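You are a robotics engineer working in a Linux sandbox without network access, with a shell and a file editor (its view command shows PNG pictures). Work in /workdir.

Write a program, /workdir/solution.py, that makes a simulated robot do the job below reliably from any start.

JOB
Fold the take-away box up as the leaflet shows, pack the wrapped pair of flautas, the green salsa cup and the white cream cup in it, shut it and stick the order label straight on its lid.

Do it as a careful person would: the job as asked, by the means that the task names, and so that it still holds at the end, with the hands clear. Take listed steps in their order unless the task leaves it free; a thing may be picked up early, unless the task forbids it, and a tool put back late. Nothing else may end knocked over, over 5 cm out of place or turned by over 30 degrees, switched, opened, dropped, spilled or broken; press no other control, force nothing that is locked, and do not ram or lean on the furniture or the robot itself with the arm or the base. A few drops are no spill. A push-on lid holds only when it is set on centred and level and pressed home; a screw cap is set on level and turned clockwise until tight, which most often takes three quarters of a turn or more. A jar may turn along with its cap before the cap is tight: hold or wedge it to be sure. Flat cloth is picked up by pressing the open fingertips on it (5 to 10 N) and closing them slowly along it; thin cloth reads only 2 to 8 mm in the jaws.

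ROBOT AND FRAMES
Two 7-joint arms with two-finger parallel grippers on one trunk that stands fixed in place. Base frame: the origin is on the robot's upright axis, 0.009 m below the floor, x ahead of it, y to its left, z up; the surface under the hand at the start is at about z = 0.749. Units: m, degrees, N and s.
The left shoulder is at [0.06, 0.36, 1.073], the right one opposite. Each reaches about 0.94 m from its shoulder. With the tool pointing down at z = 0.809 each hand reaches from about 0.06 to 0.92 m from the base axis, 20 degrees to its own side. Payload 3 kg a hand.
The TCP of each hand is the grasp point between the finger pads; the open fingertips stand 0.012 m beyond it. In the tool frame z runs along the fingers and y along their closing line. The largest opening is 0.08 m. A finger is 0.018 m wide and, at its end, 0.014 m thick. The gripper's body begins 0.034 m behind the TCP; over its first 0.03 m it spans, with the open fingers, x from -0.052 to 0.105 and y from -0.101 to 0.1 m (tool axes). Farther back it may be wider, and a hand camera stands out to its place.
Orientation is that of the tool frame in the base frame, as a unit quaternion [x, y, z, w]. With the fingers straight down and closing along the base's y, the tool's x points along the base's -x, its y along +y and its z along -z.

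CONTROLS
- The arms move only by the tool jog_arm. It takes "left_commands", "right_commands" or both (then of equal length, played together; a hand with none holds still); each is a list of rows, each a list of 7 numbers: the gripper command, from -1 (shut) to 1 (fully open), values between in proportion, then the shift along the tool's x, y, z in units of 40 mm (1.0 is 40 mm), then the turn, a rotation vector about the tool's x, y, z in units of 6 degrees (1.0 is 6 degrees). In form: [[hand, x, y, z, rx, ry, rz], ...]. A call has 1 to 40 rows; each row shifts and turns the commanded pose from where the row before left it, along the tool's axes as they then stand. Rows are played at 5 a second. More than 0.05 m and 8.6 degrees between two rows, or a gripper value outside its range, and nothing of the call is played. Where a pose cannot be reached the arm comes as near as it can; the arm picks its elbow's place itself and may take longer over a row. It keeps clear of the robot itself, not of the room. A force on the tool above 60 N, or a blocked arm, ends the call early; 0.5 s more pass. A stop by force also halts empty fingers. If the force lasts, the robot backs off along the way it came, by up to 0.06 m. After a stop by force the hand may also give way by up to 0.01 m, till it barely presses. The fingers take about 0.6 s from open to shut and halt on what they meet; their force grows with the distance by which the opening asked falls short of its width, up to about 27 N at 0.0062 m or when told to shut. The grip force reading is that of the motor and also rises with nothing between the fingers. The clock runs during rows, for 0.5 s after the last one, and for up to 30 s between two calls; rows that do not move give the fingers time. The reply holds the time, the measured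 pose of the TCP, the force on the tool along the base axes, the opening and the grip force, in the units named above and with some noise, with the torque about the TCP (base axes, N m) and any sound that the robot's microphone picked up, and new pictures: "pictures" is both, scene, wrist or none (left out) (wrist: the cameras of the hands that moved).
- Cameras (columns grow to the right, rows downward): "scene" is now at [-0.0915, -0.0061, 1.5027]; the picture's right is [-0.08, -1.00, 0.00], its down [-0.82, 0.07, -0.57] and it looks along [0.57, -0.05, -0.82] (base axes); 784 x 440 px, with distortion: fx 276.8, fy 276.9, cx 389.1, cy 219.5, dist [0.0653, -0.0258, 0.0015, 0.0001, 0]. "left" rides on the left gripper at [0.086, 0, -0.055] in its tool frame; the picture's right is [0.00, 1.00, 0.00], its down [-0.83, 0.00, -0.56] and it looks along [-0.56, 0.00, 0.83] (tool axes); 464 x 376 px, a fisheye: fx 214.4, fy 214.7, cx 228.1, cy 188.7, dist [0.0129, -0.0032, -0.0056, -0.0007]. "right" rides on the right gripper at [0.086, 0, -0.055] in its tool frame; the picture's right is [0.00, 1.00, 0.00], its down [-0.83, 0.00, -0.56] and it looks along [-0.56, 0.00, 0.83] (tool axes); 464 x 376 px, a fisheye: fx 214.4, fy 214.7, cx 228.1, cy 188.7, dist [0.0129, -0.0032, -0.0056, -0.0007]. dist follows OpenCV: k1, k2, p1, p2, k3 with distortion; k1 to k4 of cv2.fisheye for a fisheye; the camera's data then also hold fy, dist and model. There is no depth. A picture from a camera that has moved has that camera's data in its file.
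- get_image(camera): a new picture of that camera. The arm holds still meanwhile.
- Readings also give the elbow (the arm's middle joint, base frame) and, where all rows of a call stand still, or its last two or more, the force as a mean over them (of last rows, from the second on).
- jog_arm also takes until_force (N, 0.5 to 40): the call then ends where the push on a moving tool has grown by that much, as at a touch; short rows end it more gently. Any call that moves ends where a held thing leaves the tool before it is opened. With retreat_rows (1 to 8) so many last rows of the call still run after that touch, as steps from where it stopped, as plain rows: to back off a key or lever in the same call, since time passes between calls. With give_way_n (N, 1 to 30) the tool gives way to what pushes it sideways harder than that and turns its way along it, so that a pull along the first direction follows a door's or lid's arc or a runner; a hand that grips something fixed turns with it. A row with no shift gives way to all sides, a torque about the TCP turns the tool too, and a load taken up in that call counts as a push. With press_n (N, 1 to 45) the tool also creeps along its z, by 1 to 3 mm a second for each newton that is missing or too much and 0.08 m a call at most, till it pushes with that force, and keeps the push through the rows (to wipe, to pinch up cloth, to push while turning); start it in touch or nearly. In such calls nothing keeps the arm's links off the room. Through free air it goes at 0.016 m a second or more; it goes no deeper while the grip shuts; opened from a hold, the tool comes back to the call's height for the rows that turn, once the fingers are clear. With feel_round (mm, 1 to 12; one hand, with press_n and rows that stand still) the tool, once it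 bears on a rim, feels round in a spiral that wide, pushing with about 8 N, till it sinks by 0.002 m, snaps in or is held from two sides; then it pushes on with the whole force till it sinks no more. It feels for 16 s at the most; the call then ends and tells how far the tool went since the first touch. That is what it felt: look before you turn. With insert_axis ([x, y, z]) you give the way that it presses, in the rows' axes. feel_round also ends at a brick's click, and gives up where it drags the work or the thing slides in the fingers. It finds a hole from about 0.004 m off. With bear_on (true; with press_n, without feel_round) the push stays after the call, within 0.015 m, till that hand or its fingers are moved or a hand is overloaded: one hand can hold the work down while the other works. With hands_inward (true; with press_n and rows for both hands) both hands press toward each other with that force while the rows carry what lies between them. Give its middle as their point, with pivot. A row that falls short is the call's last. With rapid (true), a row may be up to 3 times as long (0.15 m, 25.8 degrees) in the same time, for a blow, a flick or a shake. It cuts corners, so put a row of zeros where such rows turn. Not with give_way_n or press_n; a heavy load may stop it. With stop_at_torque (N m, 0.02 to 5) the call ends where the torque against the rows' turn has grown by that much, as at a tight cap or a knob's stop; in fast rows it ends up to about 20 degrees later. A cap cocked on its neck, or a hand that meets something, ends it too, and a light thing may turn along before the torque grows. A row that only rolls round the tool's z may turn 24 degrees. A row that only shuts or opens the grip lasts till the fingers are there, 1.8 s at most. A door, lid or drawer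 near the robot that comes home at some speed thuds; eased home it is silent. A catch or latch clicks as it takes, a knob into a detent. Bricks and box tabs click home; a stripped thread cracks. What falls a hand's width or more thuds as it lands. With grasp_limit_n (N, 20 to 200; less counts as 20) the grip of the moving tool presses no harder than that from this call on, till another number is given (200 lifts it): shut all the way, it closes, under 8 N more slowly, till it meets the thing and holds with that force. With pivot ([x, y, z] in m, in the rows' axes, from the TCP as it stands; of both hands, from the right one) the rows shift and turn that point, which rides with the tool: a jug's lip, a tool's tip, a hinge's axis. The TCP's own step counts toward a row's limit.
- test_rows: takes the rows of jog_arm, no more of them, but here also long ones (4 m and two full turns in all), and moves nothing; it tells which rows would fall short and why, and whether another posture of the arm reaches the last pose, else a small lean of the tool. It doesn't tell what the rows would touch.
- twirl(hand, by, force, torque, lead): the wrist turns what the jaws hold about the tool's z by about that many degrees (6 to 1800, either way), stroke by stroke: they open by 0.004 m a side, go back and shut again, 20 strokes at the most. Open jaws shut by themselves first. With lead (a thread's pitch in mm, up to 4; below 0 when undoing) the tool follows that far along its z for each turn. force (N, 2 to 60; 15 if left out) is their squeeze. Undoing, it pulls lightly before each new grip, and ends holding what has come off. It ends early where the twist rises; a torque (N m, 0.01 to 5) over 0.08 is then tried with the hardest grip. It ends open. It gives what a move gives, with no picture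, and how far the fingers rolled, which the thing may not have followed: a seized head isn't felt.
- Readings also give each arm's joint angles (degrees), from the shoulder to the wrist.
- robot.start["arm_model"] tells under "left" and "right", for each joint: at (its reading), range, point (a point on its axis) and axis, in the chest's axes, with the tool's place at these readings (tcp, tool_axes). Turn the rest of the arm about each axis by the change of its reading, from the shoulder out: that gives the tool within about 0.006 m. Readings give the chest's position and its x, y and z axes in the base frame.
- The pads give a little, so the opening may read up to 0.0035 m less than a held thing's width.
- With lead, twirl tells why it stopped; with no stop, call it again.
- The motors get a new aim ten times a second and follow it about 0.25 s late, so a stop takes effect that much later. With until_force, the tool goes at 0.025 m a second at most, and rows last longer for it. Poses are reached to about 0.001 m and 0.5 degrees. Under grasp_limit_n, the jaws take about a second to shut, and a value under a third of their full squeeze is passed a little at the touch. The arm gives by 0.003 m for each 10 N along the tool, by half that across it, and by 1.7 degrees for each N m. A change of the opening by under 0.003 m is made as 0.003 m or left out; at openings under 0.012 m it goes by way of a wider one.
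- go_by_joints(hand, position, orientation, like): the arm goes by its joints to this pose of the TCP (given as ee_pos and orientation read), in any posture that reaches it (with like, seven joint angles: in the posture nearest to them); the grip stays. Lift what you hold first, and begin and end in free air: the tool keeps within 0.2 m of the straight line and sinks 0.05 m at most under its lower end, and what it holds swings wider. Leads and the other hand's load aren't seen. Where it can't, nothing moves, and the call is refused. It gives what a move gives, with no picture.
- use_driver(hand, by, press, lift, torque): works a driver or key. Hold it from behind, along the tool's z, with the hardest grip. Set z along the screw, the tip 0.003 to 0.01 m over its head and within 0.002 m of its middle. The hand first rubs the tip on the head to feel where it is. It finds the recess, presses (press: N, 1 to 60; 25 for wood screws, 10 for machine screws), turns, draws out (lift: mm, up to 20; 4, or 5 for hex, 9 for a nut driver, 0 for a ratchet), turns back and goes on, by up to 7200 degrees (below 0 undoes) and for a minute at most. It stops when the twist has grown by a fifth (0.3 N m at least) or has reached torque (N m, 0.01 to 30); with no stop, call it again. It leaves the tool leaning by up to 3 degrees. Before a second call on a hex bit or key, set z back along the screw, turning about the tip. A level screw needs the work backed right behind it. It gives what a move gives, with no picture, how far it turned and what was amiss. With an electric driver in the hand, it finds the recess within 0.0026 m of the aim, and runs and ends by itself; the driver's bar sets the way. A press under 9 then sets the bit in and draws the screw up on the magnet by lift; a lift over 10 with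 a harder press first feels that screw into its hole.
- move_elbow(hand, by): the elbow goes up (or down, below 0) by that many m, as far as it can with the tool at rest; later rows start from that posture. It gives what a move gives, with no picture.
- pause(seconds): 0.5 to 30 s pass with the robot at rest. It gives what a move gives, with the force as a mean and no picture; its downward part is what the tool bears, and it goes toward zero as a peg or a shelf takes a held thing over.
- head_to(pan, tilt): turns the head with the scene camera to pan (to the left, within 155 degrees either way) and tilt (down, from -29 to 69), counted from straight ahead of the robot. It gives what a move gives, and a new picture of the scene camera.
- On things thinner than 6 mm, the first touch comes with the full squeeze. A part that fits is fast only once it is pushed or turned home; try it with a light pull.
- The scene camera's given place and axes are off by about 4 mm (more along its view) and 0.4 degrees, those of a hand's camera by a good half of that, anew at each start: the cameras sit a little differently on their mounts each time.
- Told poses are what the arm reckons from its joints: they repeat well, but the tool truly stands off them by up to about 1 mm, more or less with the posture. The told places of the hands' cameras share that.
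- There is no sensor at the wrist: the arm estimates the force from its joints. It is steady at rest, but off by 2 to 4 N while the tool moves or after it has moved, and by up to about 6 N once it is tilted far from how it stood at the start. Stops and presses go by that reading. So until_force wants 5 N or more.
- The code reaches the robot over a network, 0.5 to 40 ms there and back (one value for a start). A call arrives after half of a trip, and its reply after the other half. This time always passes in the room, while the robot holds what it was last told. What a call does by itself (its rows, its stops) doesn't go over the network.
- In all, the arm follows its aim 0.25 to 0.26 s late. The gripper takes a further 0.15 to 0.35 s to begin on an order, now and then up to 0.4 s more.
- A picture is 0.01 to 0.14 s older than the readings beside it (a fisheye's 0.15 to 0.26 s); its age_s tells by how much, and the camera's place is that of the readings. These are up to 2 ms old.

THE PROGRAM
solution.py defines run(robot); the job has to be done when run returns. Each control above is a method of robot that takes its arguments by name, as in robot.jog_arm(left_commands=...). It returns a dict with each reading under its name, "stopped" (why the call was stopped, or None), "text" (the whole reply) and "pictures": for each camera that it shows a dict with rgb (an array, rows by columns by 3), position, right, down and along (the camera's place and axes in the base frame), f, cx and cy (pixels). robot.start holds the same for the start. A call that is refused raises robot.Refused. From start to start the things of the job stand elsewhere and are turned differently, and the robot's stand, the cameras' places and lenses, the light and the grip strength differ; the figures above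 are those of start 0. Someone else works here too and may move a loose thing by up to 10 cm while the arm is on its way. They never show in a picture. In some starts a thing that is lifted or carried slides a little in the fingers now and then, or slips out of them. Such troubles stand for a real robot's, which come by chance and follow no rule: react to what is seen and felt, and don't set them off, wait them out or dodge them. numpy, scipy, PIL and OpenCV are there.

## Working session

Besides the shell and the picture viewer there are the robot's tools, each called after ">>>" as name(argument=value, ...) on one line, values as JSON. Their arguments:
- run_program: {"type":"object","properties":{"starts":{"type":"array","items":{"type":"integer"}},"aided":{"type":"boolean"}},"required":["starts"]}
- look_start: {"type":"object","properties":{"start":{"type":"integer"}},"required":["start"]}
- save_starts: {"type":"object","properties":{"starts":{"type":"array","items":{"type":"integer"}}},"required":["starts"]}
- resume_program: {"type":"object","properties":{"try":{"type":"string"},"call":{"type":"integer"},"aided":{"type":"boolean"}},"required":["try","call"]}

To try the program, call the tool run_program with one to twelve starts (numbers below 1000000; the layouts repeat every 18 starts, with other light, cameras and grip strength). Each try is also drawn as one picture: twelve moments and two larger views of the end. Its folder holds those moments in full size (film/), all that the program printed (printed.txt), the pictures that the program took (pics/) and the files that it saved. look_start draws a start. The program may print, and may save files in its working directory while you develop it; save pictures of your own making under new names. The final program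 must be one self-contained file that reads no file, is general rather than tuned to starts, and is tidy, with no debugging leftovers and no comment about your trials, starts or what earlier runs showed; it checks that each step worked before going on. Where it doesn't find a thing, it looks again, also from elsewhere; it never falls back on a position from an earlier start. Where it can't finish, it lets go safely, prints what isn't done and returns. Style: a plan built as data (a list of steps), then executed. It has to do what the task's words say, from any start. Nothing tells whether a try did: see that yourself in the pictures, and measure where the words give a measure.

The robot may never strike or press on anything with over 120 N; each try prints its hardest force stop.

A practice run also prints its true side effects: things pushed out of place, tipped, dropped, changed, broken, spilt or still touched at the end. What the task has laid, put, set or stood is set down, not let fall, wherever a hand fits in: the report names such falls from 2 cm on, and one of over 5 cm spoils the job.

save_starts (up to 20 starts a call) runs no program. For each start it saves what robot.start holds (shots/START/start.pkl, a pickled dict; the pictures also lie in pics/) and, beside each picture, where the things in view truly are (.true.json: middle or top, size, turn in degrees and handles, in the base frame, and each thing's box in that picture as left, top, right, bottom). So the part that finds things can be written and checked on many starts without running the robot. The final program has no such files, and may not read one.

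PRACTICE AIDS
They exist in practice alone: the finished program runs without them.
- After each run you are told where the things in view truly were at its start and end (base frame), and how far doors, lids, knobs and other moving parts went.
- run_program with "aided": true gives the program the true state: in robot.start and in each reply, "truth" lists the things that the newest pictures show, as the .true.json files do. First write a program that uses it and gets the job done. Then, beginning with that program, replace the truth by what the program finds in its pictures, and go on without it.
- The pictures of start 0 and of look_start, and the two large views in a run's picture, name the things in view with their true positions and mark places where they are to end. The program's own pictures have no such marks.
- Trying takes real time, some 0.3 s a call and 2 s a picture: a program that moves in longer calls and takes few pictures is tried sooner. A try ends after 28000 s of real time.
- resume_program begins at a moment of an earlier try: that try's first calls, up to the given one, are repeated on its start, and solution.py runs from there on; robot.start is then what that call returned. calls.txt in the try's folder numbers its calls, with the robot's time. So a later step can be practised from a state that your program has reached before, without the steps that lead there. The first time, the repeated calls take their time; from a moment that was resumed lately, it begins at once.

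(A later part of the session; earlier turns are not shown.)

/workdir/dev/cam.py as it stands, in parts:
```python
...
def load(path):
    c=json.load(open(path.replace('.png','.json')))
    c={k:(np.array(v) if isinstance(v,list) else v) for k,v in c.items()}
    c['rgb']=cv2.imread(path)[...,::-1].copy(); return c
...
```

```bash
cd /workdir && for f in first2 e38 e43 e44 e46 e52 e53 e54 e55 e57; do echo "------ $f"; cat tmp/$f.py; done
```

```text
------ first2
def first(robot):
    ex, eyaw, cy, SL = 332, 4.8, -35, -10
    x, y, z, yaw = true_frame(robot); B = Dev(robot).setup(x, y, z, yaw)
    both = lambda *aims: {h: [a.on(h) for a in aims] for h in NAME}
    cage = Aim((133.5, -130.5, -1.2), rz(90))
    B.mv(both(cage.but((4, -11, 120)), cage.but((4, -11, 10))))
    B.mv(both(cage.but((4, -11, 0)), cage), speed=30)
    F0 = B.F; F1 = Frame(ex + 124.5 - 20 - (cy + 100) * sin(eyaw), cy, z, eyaw)
    B.move({h: [Frame(*(F0.origin + s * (F1.origin - F0.origin)), F0.yaw + s * (F1.yaw - F0.yaw)).aim(cage.on(h)) for s in np.linspace(.1, 1, 10)] for h in NAME}, speed=70)
    B.F = F1
    B.mv(both(cage.but((3, -8, 0)), cage.but((3, -8, 110))), speed=100)
    hold = Aim((95, -38, 2.6), ry(38), 80, (-9, 0, 0)); v = 75
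    def scoop(a, lean, r=184.5, up=10, side=0): return Aim((61.5 - r * cos(a), v, 1.3 + r * sin(a)), ry(-lean) @ rx(-side * SL / 20) @ rz(-90), 80, (0, -40, -up))
    def carry(th, al, w=0): return Aim((61.5 - 123 * cos(th) - 40 * cos(al), v, 1.3 + 123 * sin(th) + 40 * sin(al)), ry(al - 90) @ rx(-SL) @ rz(-90), w, (0, 0, -6))
    B.mv({RIGHT: [hold.but((0, -60, 100)), hold.but((0, 0, 8))], LEFT: [Aim((-60, 130, 110), rz(-90), 80), scoop(0, 10, 192).but((0, 0, 30))]})
    B.R(hold.but((0, 0, -7)), speed=40)
    B.L(scoop(0, 10, 192), scoop(0, 10), speed=40); B.state()
    B.L(*[scoop(a, lean, side=side) for a, lean, side in ((2, 16, 0), (5, 25, 0), (10, 35, 0), (20, 38, 8), (30, 38, 15), (42, 36, 20))], speed=100)
    B.L(carry(54, 54, 80), speed=80); B.L(carry(54, 54), wait=2)
    B.R(hold.but((0, 0, 10)), hold.but((60, -230, 140)))
    tip = lambda th, al, du=-100, dz=0: carry(th, al).but((du, 0, dz))
    B.L(tip(62, 68, 0, 14), tip(75, 82, -100, 14), speed=130); B.L(tip(88, 96, -100, 3), speed=80); B.look('left')
    B.L(*[tip(a, a + 9) for a in (100, 112, 124, 136)], speed=100, wait=20); B.look('left', 'scene')
    B.L(*[tip(a, a, -100, 3) for a in (115, 95, 75)], speed=130); B.look('left', 'scene')
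    B.L(*[tip(th, al, du, dz) for th, al, du, dz in ((62, 66, -50, 10), (55, 60, 0, 8), (40, 58, 0, 0), (30, 65, 0, 1), (20, 72, 0, 2), (10, 80, 0, 3), (0, 90, 0, 4))], speed=100)
    B.look('left', 'scene'); return B
------ e38
def ears(B, h):
    M = lambda *a, **k: B.H(h, *[x.on(h) for x in a], **k)
    M(Aim((-60, -190, 130), rx(35)), ear(-88, -135, 100, 35), ear(-88, -135, 38, 35))
    M(ear(-55, -127, 38, 40), ear(-32, -106, 38, 40), ear(-28, -80, 38, 45, 0, -10), speed=100)
    M(ear(-28, -135, 38, 45), ear(-10, -170, 45, 30, 80), ear(108, -165, 45, 35, 80, y=40), speed=150)
    M(ear(108, -136, 36, 35, 80, y=40), speed=100); B.look(NAME[h])
    M(ear(55, -128, 38, 40, 80, 5, y=40), ear(36, -108, 38, 48, 80, 10, y=40), speed=100)
    M(ear(28, -106, 38, 52, 50, 0, y=25), wait=2)
    M(ear(28, -73, 33, 57, 50, 0, y=25), speed=60, wait=12); B.look(NAME[h])
    M(ear(28, -135, 38, 45, 50, 0, y=25), speed=60); M(ear(-10, -180, 70, 40, 46), Aim((-40, -215, 170), rx(25), 46)); B.look(NAME[h])
def lift_flap(B, h, grip, about, roll):
    M = lambda *a, **k: B.H(h, *[x.on(h) for x in a], **k)
    up = lambda a: a.turned(rx(-roll), (0, about, 0))
    B.H(-h, up(grip).on(h), speed=60); B.look(NAME[h])
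    M(up(pad(-245, 40, 37, u=-10)), up(pad(-245, -16, 37, u=-10)))
    M(up(pad(-217, -14, 40, u=-10)), up(flap(0, 42, 116, -10)), up(fork(12, 25, 46, 50)), up(fork(14, 30, 46)), speed=70); B.look(NAME[h])
    M(up(fork(14, 30)), speed=35, wait=1); B.look(NAME[h])
    B.mv({h: [fork(40, 20).on(h)], -h: [grip.on(h)]}, speed=60); B.look(NAME[h])
    M(fork(58, 12), fork(75, 8), fork(90, 3), speed=80, wait=8); B.look(NAME[h])
    M(pad(-100, 100, 25), speed=35); M(pad(-72, 96, 45), pad(-60, 80, 55), speed=80); B.look(NAME[h])
def side_fold(B, h):
    L = lambda *a, **k: B.H(h, *[x.on(h) for x in a], **k)
    look = lambda: B.look(NAME[h])
    L(pad(-150, 105, 55), pad(-175, 110, 45, 80), corner(20, -175, 75, 80, 0, 0, 40), corner(20, -160, 42, 80, 0, 0, 48), speed=120); look(); B.state(right_outer=48, right_top=25, right_inner=20, right_back_ear=70, right_front_ear=70)
    L(corner(20, -125, 37, 80, 6, 0, 54), corner(20, -103, 37, 80, 11, 0, 55), speed=60); look(); B.state(right_outer=87)
    L(corner(-15, -102, 37, 80, 10, 0, 55), speed=60); look(); B.state(back=90, right_back_ear=90, right_front_ear=90)
    L(corner(-16, -95, 37, 80, 6, 0, 55), speed=30); look()
    L(corner(-16, -95, 37, 80, -10, 0, 55), speed=30); look()
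    L(corner(-20, -95.5, 53, 58, -10, 0, 55), wait=1); look()
    L(corner(-20, -95.5, 53, 58, -8, 28, 55)); look(); B.state()
    for g, zo, p in ((45, 53, 4.5), (70, 53, 4.5), (95, 51, 4.5), (120, 44, 4.5), (140, 33, 3), (160, 25.5, 1)):
        L(over(g, zo).but((0, p, 0)), speed=50, wait=1); look()
    L(pad(-95, 26, 0, 0).turned(ry(-10), (-3, -95, 32)), wait=8); look()
    L(pad(-110, 26, 0, 30), wait=3); B.look(NAME[h], 'scene')
def main(robot):
    import os
    X, Y, z = [float(a) for a in os.environ.get('P', '450,-42,740').split(',')]
    B = first(robot).setup(X, Y, z, 0)
    carry = lambda al, w=0, out=20: wall(al, w=w, v=-72 if out < 0 else -78, up=3.7 if out < 0 else 1, out=out).on(LEFT)
    B.L(carry(90, 0, -10), speed=80); B.look('left'); B.L(carry(90, 8, -10), wait=2); B.L(carry(90, 8)); B.look('left'); B.L(carry(90), wait=2); B.state(front=90, back=58); B.look('left')
    ears(B, RIGHT); lift_flap(B, RIGHT, carry(90), 230, 12); side_fold(B, RIGHT)
------ e43
def main(robot):
    B = Dev(robot).setup(450, -38, 740, 0); h = RIGHT
    L = lambda *a, **k: B.H(h, *[x.on(h) for x in a], **k)
    look = lambda: B.look(NAME[h])
    L(corner(20, -130, 44, 80, 6, 0, 59), corner(20, -103, 49, 80, 11, 0, 66), speed=60); look()
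    L(corner(-18, -102, 50, 80, 10, 0, 66), speed=60); look()
    L(corner(-19, -91, 50, 80, 4, 0, 66), speed=30, wait=2); look()
    L(corner(-18, -93, 50, 80, -9, 0, 60), speed=30, wait=2); look()
    L(corner(-18, -93, 50, 46, -9, 0, 50), speed=30, ease=True, wait=2); look()
    L(corner(-18, -93, 50, 46, -10, 40, 45), wait=2); look()
    for lean, z in ((45, 50), (28, 50), (12, 49), (2, 47), (2, 36), (2, 27)):
        L(pad(-93, z, lean, 46, -9), speed=40, wait=2); look()
    L(pad(-99, 26, 0, 20, -9), speed=25, ease=True, wait=2); look()
    L(pad(-100, 26, 0, 12, -9), speed=25, ease=True, wait=2); look()
    L(pad(-95, 26, 0, 0, -9), wait=4); look()
    L(pad(-110, 26, 0, 30, -9), wait=3); B.look(NAME[h], 'scene')
------ e44
def main(robot):
    B = Dev(robot).setup(450, -38, 740, 0); h = RIGHT
    L = lambda *a, **k: B.H(h, *[x.on(h) for x in a], **k)
    look = lambda: B.look(NAME[h])
    L(pad(-94, 29, 2, 46, -9), speed=40)
    L(pad(-94, 27, -1, 24, -9), speed=25, ease=True, wait=2); look()
    L(pad(-94, 27, 7, 17, -9), speed=15, ease=True, wait=2); look()
    L(pad(-94, 27, 10, 12, -9), speed=15, ease=True, wait=2); look()
    L(pad(-94, 27, 0, 9, -9), speed=15, ease=True, wait=4); look()
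    L(pad(-89.5, 27, 0, 0, -9), speed=15, wait=4); look()
    L(pad(-94.5, 27, 0, 10, -9), speed=15, wait=4); look()
    for z in (21, 18, 15):
        L(pad(-94.5, z, 0, 10, -9), speed=15, wait=2); look()
    L(pad(-95, z, 0, 0, -9), speed=15, wait=4); look()
    L(pad(-110, z, 0, 30, -9), wait=3); B.look(NAME[h], 'scene')
------ e46
def main(robot):
    B = Dev(robot).setup(450, -38, 740, 0); h = LEFT
    g = lambda z, w, p=8, u=-20: Aim((u, -91, z), ry(p), w)
    M = lambda *a, **k: B.H(h, *[x.on(h) for x in a], **k)
    look = lambda: B.look(NAME[h])
    B.R(g(29, 30), speed=60); B.R(g(29, 0), wait=3)
    a = wall(90, w=50, v=-72, up=1, out=20).on(LEFT)
    B.L(a, wait=2); B.L(a.but(back=70)); look()
    B.L(a.but((0, 50, 20), back=70, opening=0)); B.settle_arm(LEFT, B.F.aim(ear(-88, -145, 140, 35).on(LEFT)), [10, 0, 8, 155, 90, 30, 15]); log('  ', B.reading['t'], B.reading['left_joint angles'])
    ears(B, LEFT); M(ear(-10, -180, 70, 40, 46), Aim((-40, -215, 170), rx(25), 46))
    up = lambda a: a.turned(rx(-15), (0, 99.6, 0))
    B.R(up(g(29, 0).on(LEFT)).on(LEFT), speed=60); look()
    M(up(pad(-245, 40, 37, u=-10)), up(pad(-245, -16, 37, u=-10)))
    M(up(pad(-217, -14, 40, u=-10)), up(flap(0, 42, 116, -10)), up(fork(12, 25, 46, 50)), up(fork(14, 30, 46)), speed=70); look()
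    M(up(fork(14, 30)), speed=35, wait=1); look()
    B.mv({h: [fork(40, 20).on(h)], -h: [g(29, 0)]}, speed=60); look()
    M(fork(58, 12), fork(75, 8), fork(90, 3), speed=80); look()
    M(pad(-100, 100, 25), speed=35); M(pad(-72, 96, 45), pad(-60, 82, 55), speed=80, wait=8); look()
    M(pad(-150, 110, 55), pad(-175, 130, 45), corner(-16, -180, 130, 46, 0, 0, 38), speed=150); look(); M(corner(-16, -180, 62, 46, 0, 0, 38), corner(-16, -160, 42, 46, 0, 0, 48), speed=80); look()
    M(corner(-16, -130, 44, 46, 0, 0, 55), corner(-16, -101, 50, 46, -9, 0, 55), speed=60); look()
    M(corner(-18, -101, 50, 46, -10, 40, 45), wait=2); look()
    M(pad(-100, 50, 45, 46, -9), pad(-100, 36, 38, 46, -9), speed=40); look()
    B.R(g(29, 36), wait=3); look(); B.R(Aim((-20, -100, 75), rx(15), 36), Aim((-30, -220, 150), rx(15), 36), speed=100); look()
    for lean, z, w in ((20, 38, 46), (4, 36, 42), (0, 27, 26), (7, 27, 17), (10, 27, 12), (0, 27, 9), (0, 27, 10)):
        M(pad(-100, z, lean, w, -9), speed=30, ease=True, wait=1); look()
    for z in (21, 18, 15):
        M(pad(-99.5, z, 0, 10, -9), speed=15, wait=2); look()
    M(pad(-110, z, 0, 30, -9), wait=3); M(pad(-110, 100, 0, 30, -9)); B.look(NAME[h], 'scene')
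------ e52
def main(robot):
    B = Dev(robot).setup(451, -39, 740, 0)
    B.L(clamp(30).on(LEFT).but((0, 0, 65)), speed=100); B.L(clamp(30).on(LEFT), speed=60); B.L(clamp(0).on(LEFT), wait=3)
    wing(B, RIGHT)
    B.L(clamp(30).on(LEFT), wait=3); B.L(clamp(30).on(LEFT).but((0, 0, 60)), clamp(0).on(LEFT).but((0, 100, 100)), speed=120)
    B.R(clamp(30).but((0, -70, 100)), clamp(30).but((0, 0, 60))); B.R(clamp(30), speed=60); B.R(clamp(0), wait=3)
    wing(B, LEFT)
    G = lambda *a, **k: tuckgrip(*a, **k).on(LEFT)
    B.L(G(-1, 0, 50).but((0, 160, 50)), G(-1, 0, 50).but(back=50)); B.L(G(-1, 0, 50), speed=80); B.L(G(-1, 0), wait=4); B.look('left')
    for lam, t in ((-15, 15), (-30, 35), (-45, 55), (-60, 75), (-75, 95), (-90, 112), (-102, 125)):
        B.L(G(lam, t), speed=80); B.look('left')
    B.L(G(lam, t), wait=12)
    B.L(G(-88, 108), G(-74, 90), G(-60, 72), speed=80); B.L(G(-60, 72, 30), wait=3); B.L(G(-60, 72, 30).but(back=50), speed=100); B.look('left', 'right', 'scene')
------ e53
def main(robot):
    B = Dev(robot).setup(451, -39, 740, 0)
    B.R(clamp(30), wait=3); B.R(clamp(30).but((0, 0, 60)), Aim((-60, -220, 170), rx(25) @ rz(70), 80), speed=120)
    c = B.F.from_base((502, 328, 760)); yaw = -78
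    grip = lambda c, Rf, w: Aim(np.array(c) + Rf @ (0, 0, -5), Rf, w)
    B.L(Aim((20, 200, 200), rz(-80), 80), grip(c, rz(yaw), 80).but((0, 0, 120)))
    for dz in (80, 50, 30, 30):
        B.look('left'); c, yaw = where(B, 'flautas'); B.L(grip(c, rz(yaw), 76).but((0, 0, dz)), speed=80)
    B.look('left'); c, yaw = where(B, 'flautas')
    B.L(grip(c, rz(yaw), 76), speed=50); B.look('left')
    B.L(grip(c, rz(yaw), 0), wait=5, grasp_limit_n=20); B.look('left'); log(B.reading['left_grasp_force'])
    B.L(grip(c, rz(yaw), 0).but((0, 0, 90)), speed=120); B.look('left'); where(B, 'flautas')
    Rp = rz(-90) @ rx(8)
    B.L(grip((-30, 150, 130), Rp, 0), grip((-20, 0, 125), Rp, 0), speed=150); B.look('left', 'right'); where(B, 'flautas')
    B.L(grip((0, 0, 75), Rp, 0), grip((0, 0, 40), Rp, 0), speed=60)
    for z in (34, 30, 27, 24):
        B.L(grip((0, 0, z), Rp, 0), speed=20, wait=2); B.look('right'); where(B, 'flautas')
        if B.force(LEFT)[2] > 6: break
    B.L(grip((0, 0, z), Rp, 58), wait=4); B.look('right'); where(B, 'flautas')
    B.L(grip((-4, 0, 100), Rp, 58), speed=80); B.look('left'); where(B, 'flautas')
    up = lambda u, v, z, w: Aim((u, v, z), np.eye(3), w)
    B.L(up(-43, 0, 90, 60)); B.L(up(-43, 0, 26, 60), speed=60)
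    B.L(up(-43, 0, 8, 60), speed=10, until_force=5); z0 = B.here(LEFT)[2]; log(z0)
    B.L(up(-43, 0, z0 + 3, 60))
    for u in (-25, -10, 2):
        B.L(up(u, 0, z0 + 3, 60), speed=40); B.look('left'); where(B, 'flautas')
    B.L(up(-10, 0, z0 + 3, 60), up(-10, 0, 100, 80), speed=100)
    for name, v in (('green', -31), ('white', 31)):
        B.L(Aim((-40, 250, 120), rz(-78), 80)); B.look('left'); c, _ = where(B, name)
        for dz in (80, 30, 25):
            B.L(Aim(c + (0, 0, dz), rz(-78), 80), speed=120); B.look('left'); c, _ = where(B, name)
        B.L(Aim(c + (0, 0, 3), rz(-78), 80), speed=50); B.L(Aim(c + (0, 0, 3), rz(-78), 0), wait=5); B.look('left'); w = B.width(LEFT)
        B.L(Aim(c + (0, 0, 90), rz(-78), 0), up(-24, v, 105, 0), speed=150); B.look('left'); where(B, name)
        B.L(up(-24, v, 30, 0), speed=60); B.L(up(-24, v, max(z0 + 2, 19), 0), speed=20, wait=1); B.look('left'); where(B, name)
        B.L(up(-24, v, max(z0 + 2, 19), w + 8), wait=4); B.L(up(-24, v, 38, w + 8), speed=50); B.look('left'); where(B, name)
        if v < 0:
            B.L(up(-24, 20, 38, 0), speed=50, wait=2); B.L(up(-24, 20, z0 + 3, 0), up(-24, -9, z0 + 3, 0), speed=40); B.L(up(-24, 0, z0 + 3, 0), up(-24, 0, 100, 0), speed=80); B.look('left'); where(B, name)
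        else: B.L(up(-24, v, 110, w + 8), speed=80)
    B.look('left', 'right', 'scene'); where(B, 'flautas', 'green', 'white')
------ e54
def main(robot):
    B = Dev(robot).setup(454, -40, 740, 0)
    M = lambda *a, **k: B.L(*[x.on(LEFT) for x in a], **k)
    M(Aim((60, -200, 230), rz(20), 60))
    B.R(clamp(30).but((20, -70, 100)), clamp(30).but((0, 0, 60))); B.R(clamp(24, z=34), speed=60); B.R(clamp(0, z=34), wait=3)
    pull = lambda lam: Aim(lidpoint(lam, 0) + (0, -20, -14), ry(5), 60, (9, 0, 0))
    M(pull(-59).but((18, 0, 100))); M(pull(-59).but((18, 0, 0)), speed=100); B.look('left')
    for lam in (-45, -30, -15, 0):
        M(pull(lam), speed=80); B.look('left')
    M(pull(0), wait=10); M(pull(-15), pull(-30), pull(-42), pull(-42).but((0, 0, 75)), speed=120); B.look('left', 'right', 'scene')
    rest = B.ang('L') or -25
    h0 = hook(rest, 12, 22, 80).but((6, 0, 0))
    M(h0.but((0, 0, 60))); M(h0, speed=80); B.look('left')
    M(hook(-3, 14, 38, 80), speed=80); B.look('left')
    M(hook(-3, 14, 38, 50), speed=40, ease=True, wait=1); B.look('left')
    M(vblock(-3, 110), speed=50); B.look('left')
    B.R(clamp(24, z=34), wait=3); B.R(clamp(24).but((-5, 0, 50)), Aim((-30, -220, 150), rx(25) @ rz(70), 80), speed=120); B.look('left', 'right')
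    for lam in (12, 20, 28, 36, 45, 55, 62, 69):
        M(vblock(lam, 110, 45 + max(0, lam - 36) * .6), speed=40, ease=True); B.look('left', 'right')
    M(hook(70, 55, 8, 60), speed=40); B.look('left', 'right')
    for lam in (78, 85, 88, 90, 91.5):
        M(hook(lam, 35, 8, 50), speed=25, wait=2); B.look('left', 'right')
        if B.force(LEFT)[2] > 25: break
    M(hook(lam, 35, 8, 50).but((0, 0, 60)), speed=60); B.look('left', 'right', 'scene')
------ e55
def main(robot):
    B = Dev(robot).setup(454, -40, 740, 0)
    M = lambda *a, **k: B.L(*[x.on(LEFT) for x in a], **k)
    h0 = ontuck(-24, 70, 51, 10, 62, 13.5).but((14, 0, 16))
    M(h0.but((0, 0, 30))); M(h0, speed=80); B.look('left')
    M(ontuck(-21, 90, 51, 10, 62, 13.5), ontuck(-16, 112, 51, 10, 62, 13.5), speed=60); B.look('left')
    M(ontuck(-8, 114, 39, 10, 55), vblock(-3, 112, 24, 39), speed=40, ease=True, wait=2); B.look('left')
    M(vblock(-3, 130, 30, 41), vblock(-3, 144, 34, 43), speed=40, ease=True, wait=12); B.look('left'); M(vblock(-3, 115, 34, 45), speed=40, ease=True)
    B.R(clamp(24, z=34), wait=3); B.R(clamp(24).but((-5, 0, 50)), Aim((-30, -220, 150), rx(25) @ rz(70), 80), speed=120); B.look('left', 'right')
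    for lam in (12, 22, 34, 45, 55, 61, 67):
        M(vblock(lam, 110, min(76, 36 + lam * .8), 45), speed=40, ease=True); B.look('left', 'right')
        if np.linalg.norm(B.force(LEFT)) > 15: return
    M(hook(69, 72, 15, 72), speed=40); B.look('left', 'right')
    for lam in (78, 85, 88, 90, 92, 94):
        M(hook(lam, 72, 15 - (lam - 69) * .3, 60), speed=25, wait=2); B.look('left', 'right')
        if B.force(LEFT)[2] > 25: break
    M(hook(lam, 72, 15 - (lam - 69) * .3, 60).but((0, 0, 60)), speed=60); B.look('left', 'right', 'scene')
------ e57
def main(robot):
    B = Dev(robot).setup(454, -40, 740, 0)
    M = lambda *a, **k: B.L(*[x.on(LEFT) for x in a], **k)
    M(hook(70, 74, -4, 80), hook(74, 66, 8, 80), hook(78, 55, 15, 80), speed=30); B.look('left', 'right')
    for lam in (85, 88, 90, 92, 94):
        M(hook(lam, 50, 15, 80), speed=25, wait=2); B.look('left', 'right')
        if B.force(LEFT)[2] > 25: break
    M(hook(lam, 50, 15, 80).but((0, 0, 60)), speed=60); B.look('left', 'right', 'scene')
    M(Aim((0, -220, 200), rz(30), 80), wait=20); B.look('left', 'right', 'scene')
    c = B.F.from_base((583, -401, 815))
    for d, p in (((-10, 0, 130), 0), ((-70, -19, 50), 0), ((-85, -23, -10), -15)):
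        B.R(Aim(c + d, rz(15) @ ry(p), 80)); B.look('right')
```

```bash
cd /workdir && cat dev/devtail.py; echo -----; cat dev/fake.py; echo ----; cat dev/last.sh dev/late.sh dev/cam.py dev/mont.py dev/gik.py; tail -3 runs/058_start14/calls.txt
```

```text
# ---- dev only
np.set_printoptions(precision=1, suppress=True, linewidth=200)
LOG = open('log.txt', 'w')
def log(*a): print(*a, file=LOG, flush=True)
def short(n): return ''.join(w[0] for w in n.split()[2:]).upper()
class Dev(Arms):
    def setup(s, x, y, z, yaw): s.F = Frame(x, y, z, yaw); s.T = {}; return s
    def mv(s, paths, **kw):
        try: r = s.move(paths, s.F, **kw)
        finally:
            known = ('stops so far', 't:', 'left_', 'right_', 'chest', 'head', 'left joints', 'right joints')
            ex = ' | '.join(l[:170] for l in s.reading['text'].split('\n') if l and not l.startswith(known)).replace('the force on the tool changed by as much as was asked; the commanded pose now lies on the row', 'TOUCH')
            o = []
            for h, p in paths.items():
                if not p: continue
                a = s.F.aim(p[-1]); m = s.measured(h)
                o.append('%s %s d%s e%.1f w%.1f F%s' % (NAME[h][0].upper(), p[-1].place, s.F.from_base(m.at(a.point)) - p[-1].place, np.linalg.norm(turn_between(m.axes, a.axes)), s.width(h), s.force(h) @ rz(s.F.yaw)))
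                print(h, list(m.place), Rotation.from_matrix(m.axes).as_quat().tolist(), list(s.reading[NAME[h] + '_joint angles']), file=open('joints.txt', 'a'))
            log('t%.0f' % s.reading['t'], ' ; '.join(o), ex)
        return r
    def L(s, *p, **kw): return s.mv({LEFT: list(p)}, **kw)
    def R(s, *p, **kw): return s.mv({RIGHT: list(p)}, **kw)
    def H(s, h, *p, **kw): return s.mv({h: list(p)}, **kw)
    def here(s, h, point=(0, 0, 0)): return s.F.from_base(s.measured(h).at(point))
    def state(s, **a):
        if type(s.robot).__name__ == 'Fake': s.robot.state(s.F, {k.replace('_', ' '): v for k, v in a.items()})
    def look(s, *cams):
        T = {}
        for c in cams or ('scene',):
            for t in s.robot.get_image(camera=c).get('truth', []): T[t['name']] = t
        s.T = T; o = []
        for t in T.values():
            if 'now' in t and abs(t['now']) > 1.5: o.append('%s=%.0f' % (short(t['name']), t['now']))
        b = T.get('take-away box'); l = T.get('take-away box lid')
        if b and l and 'take-away box back wall' not in T:
            d = 1000 * (np.array(l['centre']) - b['centre']) @ rz(s.F.yaw + wrap(b['yaw'] + 90 - s.F.yaw, 180))
            o.append('BW*%.0f' % (np.degrees(np.arctan2(d[2], d[0] - 61.5)) - l['now'] * .487))
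        for n in ('left', 'right'):
            e = T.get('take-away box %s back ear' % n)
            if b and e and not l and 'take-away box back wall' not in T and b['tilt'] < 4:
                d = 1000 * (np.array(e['centre']) - b['centre']) @ rz(s.F.yaw + wrap(b['yaw'] + 90 - s.F.yaw, 180))
                o.append('BW^%.0f' % (np.degrees(np.arctan2(d[2], d[0] - 61.5) - np.arctan2(27.5 * sin(e['now']), 30.7)))); break
        log('     ', 'box %s y%.0f t%s' % (s.F.from_base(1000 * np.array(b['centre'])), wrap(b['yaw'] + 90 - s.F.yaw, 180), b['tilt']) if b else '', ' '.join(sorted(o)))
        return T
    def ang(s, n):
        for t in s.T.values():
            if 'now' in t and short(t['name']) == n: return t['now']
def run(robot):
    try: main(robot)
    except Trouble as e: log('TROUBLE', e)

def true_frame(robot):
    th = {t['name']: t for t in robot.start['truth']}
    b = th['take-away box']; c = np.array(b['centre'][:2]); a = b['yaw'] + 90
    for n, d in (('tuck flap', 0), ('left inner wall', 90), ('right inner wall', -90), ('lid', 0)):
        if 'take-away box ' + n in th:
            q = np.array(th['take-away box ' + n]['centre'][:2]) - c; a = wrap(np.degrees(np.arctan2(q[1], q[0])) - d); break
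    return 1000 * c[0], 1000 * c[1], 1000 * b['centre'][2] - 1, a

-----
"""Offline dry run: kinematics, clearances and a sketch. usage: fake.py START [program]"""
import sys, pickle, json, glob, os, numpy as np, cv2
sys.path.insert(0,'/workdir/dev')
from kin import frames,to_q,to_read
from scipy.spatial import cKDTree, ConvexHull
from scipy.spatial.transform import Rotation as Rot
def hull_pts(v,d=7):
    v=np.array(v,float); H=ConvexHull(v); out=[]
    for s in H.simplices:
        a,b,c=v[s]; n=int(max(np.linalg.norm(b-a),np.linalg.norm(c-a),np.linalg.norm(c-b))/d)+1
        i,j=np.meshgrid(np.arange(n+1),np.arange(n+1)); m=i+j<=n
        out.append(a+np.outer(i[m]/n,b-a)+np.outer(j[m]/n,c-a))
    p=np.vstack([v]+out); _,k=np.unique(np.round(p/(d*.7)),axis=0,return_index=True); return np.vstack([v,p[k]])
def slab(*lv): return [(x,y,-up) for up,x0,x1,y0,y1 in lv for x in (x0,x1) for y in (y0,y1)]
def cyl(r,u0,u1): return [(r*np.cos(a),r*np.sin(a),-u) for a in np.arange(16)*np.pi/8 for u in (u0,u1)]
BLOCK_Y=float(os.environ.get('BY',35))
PARTS={'body':hull_pts(slab((46,-15,15,-98,98),(62,-21,21,-102,102),(100,-28,28,-98,98),(112,-28,28,-85,85))),
 'block':hull_pts(slab((50,-52,-28,-BLOCK_Y,BLOCK_Y),(95,-52,-28,-BLOCK_Y,BLOCK_Y))),
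 'cam':hull_pts(slab((57,80,100,-15,15),(75,70,110,-15,15),(95,80,100,-15,15))),
 'stalk':hull_pts(slab((76,70,80,-10,10),(90,70,80,-10,10),(98,25,30,-10,10),(112,25,30,-10,10))),
 'wrist':hull_pts(cyl(44,112,200),10)}
FINGER=hull_pts(slab((0,-9,9,0,13.5),(37,-10,10,0,25),(50,-10,10,0,25)),3)
def hand_parts(w):
    return dict(PARTS,fA=FINGER+[0,w/2,0],fB=FINGER*[1,-1,1]-[0,w/2,0])
def capsules(h,T):
    P=lambda k,*p:T[k][:3,:3]@np.array(p,float)+1000*T[k][:3,3]
    pr=(0,-60,-120) if h=='right' else (60,0,-120)
    return {'up':(P(3,0,0,-316),P(3,0,0,-70),62),'elb':(P(4,0,0,-60),P(4,0,0,60),60),'fore':(P(5,0,0,-340),P(5,0,0,-210),58),
      'fore2':(P(5,0,60,-200),P(5,0,90,-30),36),'w5':(P(5,0,0,0),P(5,0,82,0),48),'w7':(P(7,0,0,-42),P(7,0,0,60),46),'knob':(P(8,0,0,-120),P(8,*pr),28)}
def cap_pts(c):
    return {k:(a+np.linspace(0,1,12)[:,None]*(b-a),r) for k,(a,b,r) in c.items()}
class Fake:
    fake=True
    class Refused(Exception): pass
    def __init__(s,n,prog=None):
        s.start=pickle.load(open(f'/workdir/shots/{n%18}/start.pkl','rb')); s.prog=prog
        s.q={h:to_q(h,s.start[h+'_joint angles']) for h in ('left','right')}; s.home={h:s.q[h].copy() for h in s.q}
        s.lim={h:np.sort(np.stack([to_q(h,np.array(s.start['arm_model'][h]['range'])[:,k]) for k in (0,1)]),0) for h in s.q}
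        s.cmd={h:(np.array(s.start[h+'_ee_pos']),Rot.from_quat(s.start[h+'_orientation']).as_matrix()) for h in s.q}
        s.w={h:80. for h in s.q}; s.t=0; s.box=None; s.ang={}; s.snaps=[]; s.n=0; s.quiet=False; s.worst={}
        th={}
        for f in glob.glob(f'/workdir/shots/{n%18}/pics/*.true.json'):
            for t in json.load(open(f))['things']: th[t['name']]=t
        s.th=th; s.start['truth']=list(th.values()); s.z=1000*th['take-away box']['foot_top_z'][0]
        def blk(c,yaw,size,z0,z1):
            v=np.array([(a*size[0]/2,b*size[1]/2,z) for a in (-1,1) for b in (-1,1) for z in (z0,z1)])
            return hull_pts(v)@Rot.from_euler('z',yaw,degrees=True).as_matrix().T+[c[0],c[1],s.z]
        l=th['order label']; a=np.radians(l['yaw']+90)
        s.obs={'feeder':blk(1000*np.array(l['centre'][:2])+28*np.array([np.cos(a),np.sin(a)]),l['yaw'],(120,120),0,75)}
        s.obs['food']=np.vstack([blk(1000*np.array(th[k]['centre']),th[k]['yaw'],1000*np.array(th[k]['size']),8,34) for k in ('wrapped pair of flautas','green salsa cup','white cream cup')])
        s.tree={k:cKDTree(v) for k,v in s.obs.items()}
    def ik(s,h,p,R):
        q=s.q[h].copy(); lo,hi=s.lim[h]+np.radians([[2],[-2]])
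        for it in range(40):
            T=frames(h,q); e=np.r_[p-T[8][:3,3],.3*Rot.from_matrix(R@T[8][:3,:3].T).as_rotvec()]
            if it>1 and np.linalg.norm(e)<2e-5: break
            J=np.array([np.r_[np.cross(T[i][:3,2],T[8][:3,3]-T[i][:3,3]),.3*T[i][:3,2]] for i in range(1,8)]).T
            W=np.diag(np.clip(np.minimum(q-lo,hi-q)/.12,.02,1))
            Ji=W@J.T@np.linalg.inv(J@W@J.T+1e-5*np.eye(6))
            dq=Ji@e; dq*=min(1,.15/(np.abs(dq).max()+1e-9))
            q=np.clip(q+dq*(.4 if it<3 else 1)+(np.eye(7)-Ji@J)@(s.home[h]-q)*(.003 if it==0 else 0),lo,hi)
        s.q[h]=q; return np.linalg.norm(e)*1000
    def geo(s,h):
        T=frames(h,s.q[h]); R=T[8][:3,:3]; p=1000*T[8][:3,3]+12*R[:,2]
        g={k:(v@R.T+p,0) for k,v in hand_parts(s.w[h]).items()}; g.update(cap_pts(capsules(h,T))); return g
    def clear(s,m):
        G={h:s.geo(h) for h in s.q}
        def upd(k,d,what):
            if k not in m or d<m[k][0]: m[k]=(d,what)
        Rt={k:(cKDTree(p),r,p.mean(0),np.linalg.norm(p-p.mean(0),axis=1).max()) for k,(p,r) in G['right'].items()}
        for k,(p,r) in G['left'].items():
            c=p.mean(0); rad=np.linalg.norm(p-c,axis=1).max()
            for k2,(t,r2,c2,rad2) in Rt.items():
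                if np.linalg.norm(c-c2)-rad-rad2-r-r2<60: upd('arms',t.query(p,distance_upper_bound=200)[0].min()-r-r2,k+'/'+k2)
        for h in G:
            for k,(p,r) in G[h].items():
                if k[0]!='f' or k[1]=='o': upd('table',p[:,2].min()-r-s.z,h[0]+k)
                upd('platform',np.hypot(np.maximum(p[:,0]-167,0),np.maximum(p[:,2]-740,0)).min()-r,h[0]+k)
                if p[:,2].min()-r-s.z<110:
                    for o,t in s.tree.items(): upd(o,t.query(p,distance_upper_bound=100)[0].min()-r,h[0]+k)
            d=np.degrees(np.minimum(s.q[h]-s.lim[h][0],s.lim[h][1]-s.q[h])); upd('joint',d.min(),h[0]+str(d.argmin()+1))
    def jog_arm(s,left_commands=None,right_commands=None,**kw):
        C={h:c for h,c in (('left',left_commands),('right',right_commands)) if c}; m={}; s.n+=1; err=0
        for i in range(len(list(C.values())[0])):
            for h,c in C.items():
                r=np.array(c[i]); p,R=s.cmd[h]; assert np.linalg.norm(r[1:4])<=1.25 and abs(r[0])<=1
                s.cmd[h]=(p+R@r[1:4]*.04,R@Rot.from_rotvec(np.radians(6*r[4:])).as_matrix()); s.w[h]=40*(r[0]+1)
                err=max(err,s.ik(h,*s.cmd[h]))
            s.t+=.2; s.clear(m)
        s.t+=.5; lim=dict(arms=40,table=8,feeder=20,food=15,joint=12,platform=20)
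        bad={k:v for k,v in m.items() if v[0]<lim[k]}
        if err>1: bad['IK']=(-err,'')
        for k,v in bad.items():
            if k not in s.worst or v[0]<s.worst[k][0]: s.worst[k]=(round(v[0]),v[1],s.n)
        return s.reply(' '.join('%s:%.0f(%s)'%(k,*v) for k,v in bad.items())+(''.join(' '+str(to_read(h,s.q[h]).round().astype(int).tolist()) for h in C) if os.environ.get('J') else ''))
    def reply(s,text=''):
        r={'t':s.t,'stopped':None,'text':text,'pictures':{}}
        for h in s.q:
            r.update({h+'_ee_pos':s.cmd[h][0],h+'_orientation':Rot.from_matrix(s.cmd[h][1]).as_quat(),h+'_force':[0,0,0],h+'_grasp_force':0,h+'_gripper_width':s.w[h]/1000,h+'_joint angles':to_read(h,s.q[h]).round()})
        return r
    def go_by_joints(s,hand,position,orientation,like):
        s.q[hand]=to_q(hand,like); s.cmd[hand]=(np.array(position),Rot.from_quat(orientation).as_matrix()); e=s.ik(hand,*s.cmd[hand]); s.t+=3; return s.reply('IK %.0f'%e)
    def get_image(s,camera): return s.reply()
    def pause(s,seconds): s.t+=seconds; return s.reply()
    def state(s,F,ang):
        s.ang.update(ang); out={k:F.to_base(v) for k,v in s.prog['folded'](s.ang).items()}; G={h:s.geo(h) for h in s.q}; o=[]
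        for k,v in out.items():
            n=np.cross(v[1]-v[0],v[-1]-v[0]); n/=np.linalg.norm(n); t=cKDTree(hull_pts(np.vstack([v+n*1.3,v-n*1.3]),4))
            for h in G:
                for p,(pts,r) in G[h].items():
                    d=t.query(pts,distance_upper_bound=100)[0].min()-r
                    if d<(3 if p in('fA','fB') else 9): o.append('%s%s-%s:%.0f'%(h[0],p,k,d))
        s.prog['log']('   #%d near'%len(s.snaps),', '.join(o)); s.snaps.append((F,out,G))
    def draw(s,idx,path='/workdir/tmp/m.png'):
        rows=[]
        for i in idx:
            F,out,G=s.snaps[i]; row=[]
            for ax,ay,oy in (((0,-1,0),(0,0,-1),400),((1,0,0),(0,0,-1),400),((0,-1,0),(-1,0,0),280)):
                sc=.7; im=np.full((int(440*sc),int(640*sc),3),255,np.uint8)
                pr=lambda P:((F.from_base(P)@np.array([ax,ay]).T+[320,oy])*sc).round().astype(np.int32)
                def poly(P,col,r=0,a=.25):
                    q=pr(P)
                    if r: q=np.vstack([q+(sc*r*np.array([np.cos(t),np.sin(t)])).astype(np.int32) for t in np.arange(16)*np.pi/8])
                    q=cv2.convexHull(q); l=im.copy(); cv2.fillPoly(l,[q],col); cv2.addWeighted(l,a,im,1-a,0,im); cv2.polylines(im,[q],True,col,1,cv2.LINE_AA)
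                for v in s.obs.values(): poly(v,(90,90,90))
                for h,col in (('left',(200,60,0)),('right',(0,0,220))):
                    for p,r in G[h].values(): poly(p,col,r,.1 if r else .2)
                for v in out.values(): poly(v,(0,140,0),0,.15)
                if ay[2]: cv2.line(im,(0,int(oy*sc)),(999,int(oy*sc)),(0,0,0))
                cv2.putText(im,str(i),(3,15),0,.5,(0,0,0)); im[:,-1]=0; row.append(im)
            rows.append(np.hstack(row))
        cv2.imwrite(path,np.vstack(rows))
if __name__=='__main__':
    os.chdir('/workdir/tmp'); prog={}; exec(open('/workdir/solution.py').read(),prog)
    f=Fake(int(sys.argv[1]),prog)
    for d in os.environ.get('Q','').split():
        for l in open(glob.glob('/workdir/runs/%s*/joints.txt'%d)[0]):
            h='left' if l[0]=='1' else 'right'; f.q[h]=to_q(h,eval(l[l.rindex('['):])); T=frames(h,f.q[h])[8]; f.cmd[h]=(T[:3,3],T[:3,:3])
        f.start.update(f.reply())
    prog['run'](f)
    import re
    print(re.sub(r' d\[[^]]*\] e\S+| F\[[^]]*\]','',open('log.txt').read()))
    if len(sys.argv)>2: f.draw([int(a) for a in sys.argv[2:]])
----
CUT=${CUT:-s/xxxx//}
for d in $(ls -d /workdir/runs/* | tail -${1:-1}); do echo $d; cat $d/log.txt | tr '\n' '~' | sed 's/~      / /g' | tr '~' '\n' | sed "s/ d\[[^]]*\] e[0-9.]*//g" | tr -s " " | sed -E "$CUT" | sed 's/\. / /g; s/\.\]/]/g; s/\[ /[/g'; tail -5 $d/printed.txt; done; date
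CUT='s/ (FW|BW|[LR](BE|FE|IW|OW|WT))[=*][0-9]+//g' /workdir/dev/last.sh "$@"
import numpy as np, cv2, json
def load(path):
    c=json.load(open(path.replace('.png','.json')))
    c={k:(np.array(v) if isinstance(v,list) else v) for k,v in c.items()}
    c['rgb']=cv2.imread(path)[...,::-1].copy(); return c
def project(c,P):
    d=np.asarray(P,float)-c['position']
    x,y,z=d@c['right'],d@c['down'],d@c['along']
    k=c['dist']
    if c['model']=='fisheye':
        r=np.hypot(x,y)+1e-12; t=np.arctan2(r,z); t2=t*t
        s=t*(1+t2*(k[0]+t2*(k[1]+t2*(k[2]+t2*k[3]))))/r
        a,b=x*s,y*s
    else:
        z=np.maximum(z,1e-3);x,y=x/z,y/z; r2=x*x+y*y; s=1+r2*(k[0]+r2*(k[1]+r2*k[4]))
        a=x*s+2*k[2]*x*y+k[3]*(r2+2*x*x); b=y*s+k[2]*(r2+2*y*y)+2*k[3]*x*y
    return np.stack([c['f']*a+c['cx'],c['fy']*b+c['cy']],-1)
def rect(c,o,ax,ay,xr,yr,res):
    xs=np.arange(xr[0],xr[1],res); ys=np.arange(yr[0],yr[1],res)
    X,Y=np.meshgrid(xs,ys)
    P=np.array(o)+X[...,None]*np.array(ax)+Y[...,None]*np.array(ay)
    uv=project(c,P).astype(np.float32)
    return cv2.remap(c['rgb'],uv[...,0],uv[...,1],cv2.INTER_CUBIC)
import sys, cv2, numpy as np
def mont(files, out, cols=2, sc=1.0):
    ims=[]
    for f in files:
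        im=cv2.imread(f)
        if 'scene' not in f and 'film' not in f: im=im[::-1,::-1].copy()
        im=cv2.resize(im,None,fx=sc,fy=sc,interpolation=cv2.INTER_CUBIC)
        cv2.putText(im,f.split('/')[-1],(5,18),0,0.6,(0,255,255),2)
        ims.append(im)
    h=max(i.shape[0] for i in ims); w=max(i.shape[1] for i in ims)
    rows=-(-len(ims)//cols)
    g=np.zeros((rows*h,cols*w,3),np.uint8)
    for k,im in enumerate(ims): g[k//cols*h:k//cols*h+im.shape[0],k%cols*w:k%cols*w+im.shape[1]]=im
    cv2.imwrite(out,g)
if __name__=='__main__':
    mont(sys.argv[3:],'/workdir/tmp/m.png',int(sys.argv[1]),float(sys.argv[2]))
"""Analytic Franka IK over q7; gives the posture with the widest joint margin."""
import sys; sys.path.insert(0,'/workdir/dev')
import numpy as np, pickle
from kin import *
_s=pickle.load(open('/workdir/shots/0/start.pkl','rb'))
LIM={h:np.sort(np.stack([to_q(h,np.array(_s['arm_model'][h]['range'])[:,k]) for k in (0,1)]),0) for h in BASE}
def solve(h,p,R,q):
    for it in range(40):
        T=frames(h,q); e=np.r_[p-T[8][:3,3],.3*Rot.from_matrix(R@T[8][:3,:3].T).as_rotvec()]
        J=np.array([np.r_[np.cross(T[i][:3,2],T[8][:3,3]-T[i][:3,3]),.3*T[i][:3,2]] for i in range(1,8)]).T
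        Ji=J.T@np.linalg.inv(J@J.T+1e-5*np.eye(6)); dq=Ji@e; dq*=min(1,.4/(np.abs(dq).max()+1e-9))
        lo,hi=LIM[h]; m=min((q-lo).min(),(hi-q).min()); g=np.exp(-(q-lo-m)/.1)-np.exp(-(hi-q-m)/.1)
        q=q+dq+(np.eye(7)-Ji@J)@g*(.15 if 8<it<34 and m<.4 else 0)
    return q,np.linalg.norm(e)
def best(h,aim):
    p,R=aim.at((0,0,-12))/1000,aim.axes; out=(-99,None)
    for j5 in (0,80,-80):
        for j7 in (-110,20):
            q,e=solve(h,p,R,to_q(h,[10,10,5,145,j5,35,j7]))
            q[[0,2,4,6]]=(q[[0,2,4,6]]+np.pi)%(2*np.pi)-np.pi
            m=np.degrees(np.minimum(q-LIM[h][0],LIM[h][1]-q)).min()
            if e<1e-3 and m>out[0]: out=(m,to_read(h,q).round())
    return out
423 433.1 s jog_arm
424 433.1 s get_image
425 433.1 s get_image
```

```bash
cd /workdir && ls runs/058_start14 runs/058_start14/pics | head -60; grep -l "goal" shots/*/pics/*.true.json | head; python - <<'E'
import json,glob
for s in (14,0,6):
  for f in sorted(glob.glob(f'shots/{s}/pics/*.true.json')):
    for t in json.load(open(f))['things']:
        if 'goal' in t['name'] or 'label' in t['name'] or 'inside' in t['name'] or t['name'].endswith('lid') or t['name'].endswith('box'): print(s,f.split('/')[-1],t)
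E
```

```text
runs/058_start14:
calls.txt
film
film.png
joints.txt
log.txt
pics
printed.txt
solution.py

runs/058_start14/pics:
455_right.json
455_right.png
459_right.json
459_right.png
460_left.json
460_left.png
462_right.json
462_right.png
463_left.json
463_left.png
465_right.json
465_right.png
466_left.json
466_left.png
468_right.json
468_right.png
469_left.json
469_left.png
471_right.json
471_right.png
472_left.json
472_left.png
474_right.json
474_right.png
475_left.json
475_left.png
477_right.json
477_right.png
478_left.json
478_left.png
480_right.json
480_right.png
481_left.json
481_left.png
14 000_left.true.json {'name': 'take-away box', 'centre': [0.506, -0.002, 0.741], 'size': [0.196, 0.123, 0.003], 'yaw': -96.0, 'tilt': 0, 'foot_top_z': [0.74, 0.743], 'box': [29, 85, 139, 178]}
14 000_left.true.json {'name': 'take-away box inside', 'top': [0.509, -0.003, 0.743], 'size': [0.152, 0.096], 'yaw': -96.0}
14 000_left.true.json {'name': 'order label', 'centre': [0.583, -0.401, 0.815], 'size': [0.076, 0.114, 0.0], 'yaw': -75.0, 'tilt': 0, 'foot_top_z': [0.814, 0.816], 'box': [-14, 197, -5, 216]}
14 000_right.true.json {'name': 'take-away box', 'centre': [0.506, -0.002, 0.741], 'size': [0.196, 0.123, 0.003], 'yaw': -96.0, 'tilt': 0, 'foot_top_z': [0.74, 0.743], 'box': [261, 68, 395, 167]}
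14 000_right.true.json {'name': 'take-away box inside', 'top': [0.509, -0.003, 0.743], 'size': [0.152, 0.096], 'yaw': -96.0}
14 000_right.true.json {'name': 'order label', 'centre': [0.583, -0.401, 0.815], 'size': [0.076, 0.114, 0.0], 'yaw': -75.0, 'tilt': 0, 'foot_top_z': [0.814, 0.816], 'box': [47, 148, 112, 221]}
14 000_scene.true.json {'name': 'take-away box', 'centre': [0.506, -0.002, 0.741], 'size': [0.196, 0.123, 0.003], 'yaw': -96.0, 'tilt': 0, 'foot_top_z': [0.74, 0.743], 'box': [357, 206, 425, 245]}
14 000_scene.true.json {'name': 'take-away box inside', 'top': [0.509, -0.003, 0.743], 'size': [0.152, 0.096], 'yaw': -96.0}
14 000_scene.true.json {'name': 'order label', 'centre': [0.583, -0.401, 0.815], 'size': [0.076, 0.114, 0.0], 'yaw': -75.0, 'tilt': 0, 'foot_top_z': [0.814, 0.816], 'box': [504, 176, 547, 207]}
0 000_left.true.json {'name': 'take-away box', 'centre': [0.387, -0.082, 0.75], 'size': [0.196, 0.123, 0.003], 'yaw': -80.0, 'tilt': 0, 'foot_top_z': [0.749, 0.752], 'box': [9, 23, 112, 130]}
0 000_left.true.json {'name': 'take-away box inside', 'top': [0.391, -0.081, 0.752], 'size': [0.152, 0.096], 'yaw': -80.0}
0 000_left.true.json {'name': 'order label', 'centre': [0.407, -0.47, 0.824], 'size': [0.076, 0.114, 0.0], 'yaw': -85.0, 'tilt': 0, 'foot_top_z': [0.823, 0.824]}
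0 000_left.true.json {'name': 'take-away box lid', 'centre': [0.568, -0.051, 0.75], 'moves': 'turns', 'axis': [0.17, -0.99, 0.0], 'pivot': [0.509, -0.061, 0.75], 'now': -0.0, 'shut_open': [90.0, 0.0], 'box': [45, 118, 123, 185]}
0 000_right.true.json {'name': 'take-away box', 'centre': [0.387, -0.082, 0.75], 'size': [0.196, 0.123, 0.003], 'yaw': -80.0, 'tilt': 0, 'foot_top_z': [0.749, 0.752], 'box': [222, 12, 350, 106]}
0 000_right.true.json {'name': 'take-away box inside', 'top': [0.391, -0.081, 0.752], 'size': [0.152, 0.096], 'yaw': -80.0}
0 000_right.true.json {'name': 'order label', 'centre': [0.407, -0.47, 0.824], 'size': [0.076, 0.114, 0.0], 'yaw': -85.0, 'tilt': 0, 'foot_top_z': [0.823, 0.824], 'box': [28, 44, 100, 131]}
0 000_right.true.json {'name': 'take-away box lid', 'centre': [0.568, -0.051, 0.75], 'moves': 'turns', 'axis': [0.17, -0.99, 0.0], 'pivot': [0.509, -0.061, 0.75], 'now': -0.0, 'shut_open': [90.0, 0.0], 'box': [246, 113, 335, 181]}
0 000_scene.true.json {'name': 'take-away box', 'centre': [0.387, -0.082, 0.75], 'size': [0.196, 0.123, 0.003], 'yaw': -80.0, 'tilt': 0, 'foot_top_z': [0.749, 0.752], 'box': [365, 210, 434, 254]}
0 000_scene.true.json {'name': 'take-away box inside', 'top': [0.391, -0.081, 0.752], 'size': [0.152, 0.096], 'yaw': -80.0}
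0 000_scene.true.json {'name': 'order label', 'centre': [0.407, -0.47, 0.824], 'size': [0.076, 0.114, 0.0], 'yaw': -85.0, 'tilt': 0, 'foot_top_z': [0.823, 0.824], 'box': [506, 188, 546, 220]}
0 000_scene.true.json {'name': 'take-away box lid', 'centre': [0.568, -0.051, 0.75], 'moves': 'turns', 'axis': [0.17, -0.99, 0.0], 'pivot': [0.509, -0.061, 0.75], 'now': -0.0, 'shut_open': [90.0, 0.0], 'box': [358, 173, 413, 206]}
6 000_left.true.json {'name': 'take-away box', 'centre': [0.438, -0.119, 0.732], 'size': [0.196, 0.123, 0.003], 'yaw': -45.0, 'tilt': 0, 'foot_top_z': [0.731, 0.734], 'box': [15, 52, 82, 166]}
6 000_left.true.json {'name': 'take-away box inside', 'top': [0.44, -0.116, 0.734], 'size': [0.152, 0.096], 'yaw': -45.0}
6 000_left.true.json {'name': 'order label', 'centre': [0.381, -0.426, 0.806], 'size': [0.076, 0.114, 0.0], 'yaw': -105.0, 'tilt': 0, 'foot_top_z': [0.805, 0.807]}
6 000_left.true.json {'name': 'take-away box lid', 'centre': [0.567, 0.013, 0.732], 'moves': 'turns', 'axis': [0.71, -0.7, 0.0], 'pivot': [0.525, -0.03, 0.732], 'now': 0.0, 'shut_open': [90.0, 0.0], 'box': [64, 114, 134, 202]}
6 000_right.true.json {'name': 'take-away box', 'centre': [0.438, -0.119, 0.732], 'size': [0.196, 0.123, 0.003], 'yaw': -45.0, 'tilt': 0, 'foot_top_z': [0.731, 0.734], 'box': [138, -50, 357, 75]}
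6 000_right.true.json {'name': 'take-away box inside', 'top': [0.44, -0.116, 0.734], 'size': [0.152, 0.096], 'yaw': -45.0}
6 000_right.true.json {'name': 'order label', 'centre': [0.381, -0.426, 0.806], 'size': [0.076, 0.114, 0.0], 'yaw': -105.0, 'tilt': 0, 'foot_top_z': [0.805, 0.807]}
6 000_right.true.json {'name': 'take-away box lid', 'centre': [0.567, 0.013, 0.732], 'moves': 'turns', 'axis': [0.71, -0.7, 0.0], 'pivot': [0.525, -0.03, 0.732], 'now': 0.0, 'shut_open': [90.0, 0.0], 'box': [253, -1, 399, 153]}
6 000_scene.true.json {'name': 'take-away box', 'centre': [0.438, -0.119, 0.732], 'size': [0.196, 0.123, 0.003], 'yaw': -45.0, 'tilt': 0, 'foot_top_z': [0.731, 0.734], 'box': [353, 245, 417, 306]}
6 000_scene.true.json {'name': 'take-away box inside', 'top': [0.44, -0.116, 0.734], 'size': [0.152, 0.096], 'yaw': -45.0}
6 000_scene.true.json {'name': 'order label', 'centre': [0.381, -0.426, 0.806], 'size': [0.076, 0.114, 0.0], 'yaw': -105.0, 'tilt': 0, 'foot_top_z': [0.805, 0.807], 'box': [471, 241, 504, 271]}
6 000_scene.true.json {'name': 'take-away box lid', 'centre': [0.567, 0.013, 0.732], 'moves': 'turns', 'axis': [0.71, -0.7, 0.0], 'pivot': [0.525, -0.03, 0.732], 'now': 0.0, 'shut_open': [90.0, 0.0], 'box': [311, 227, 369, 275]}
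```

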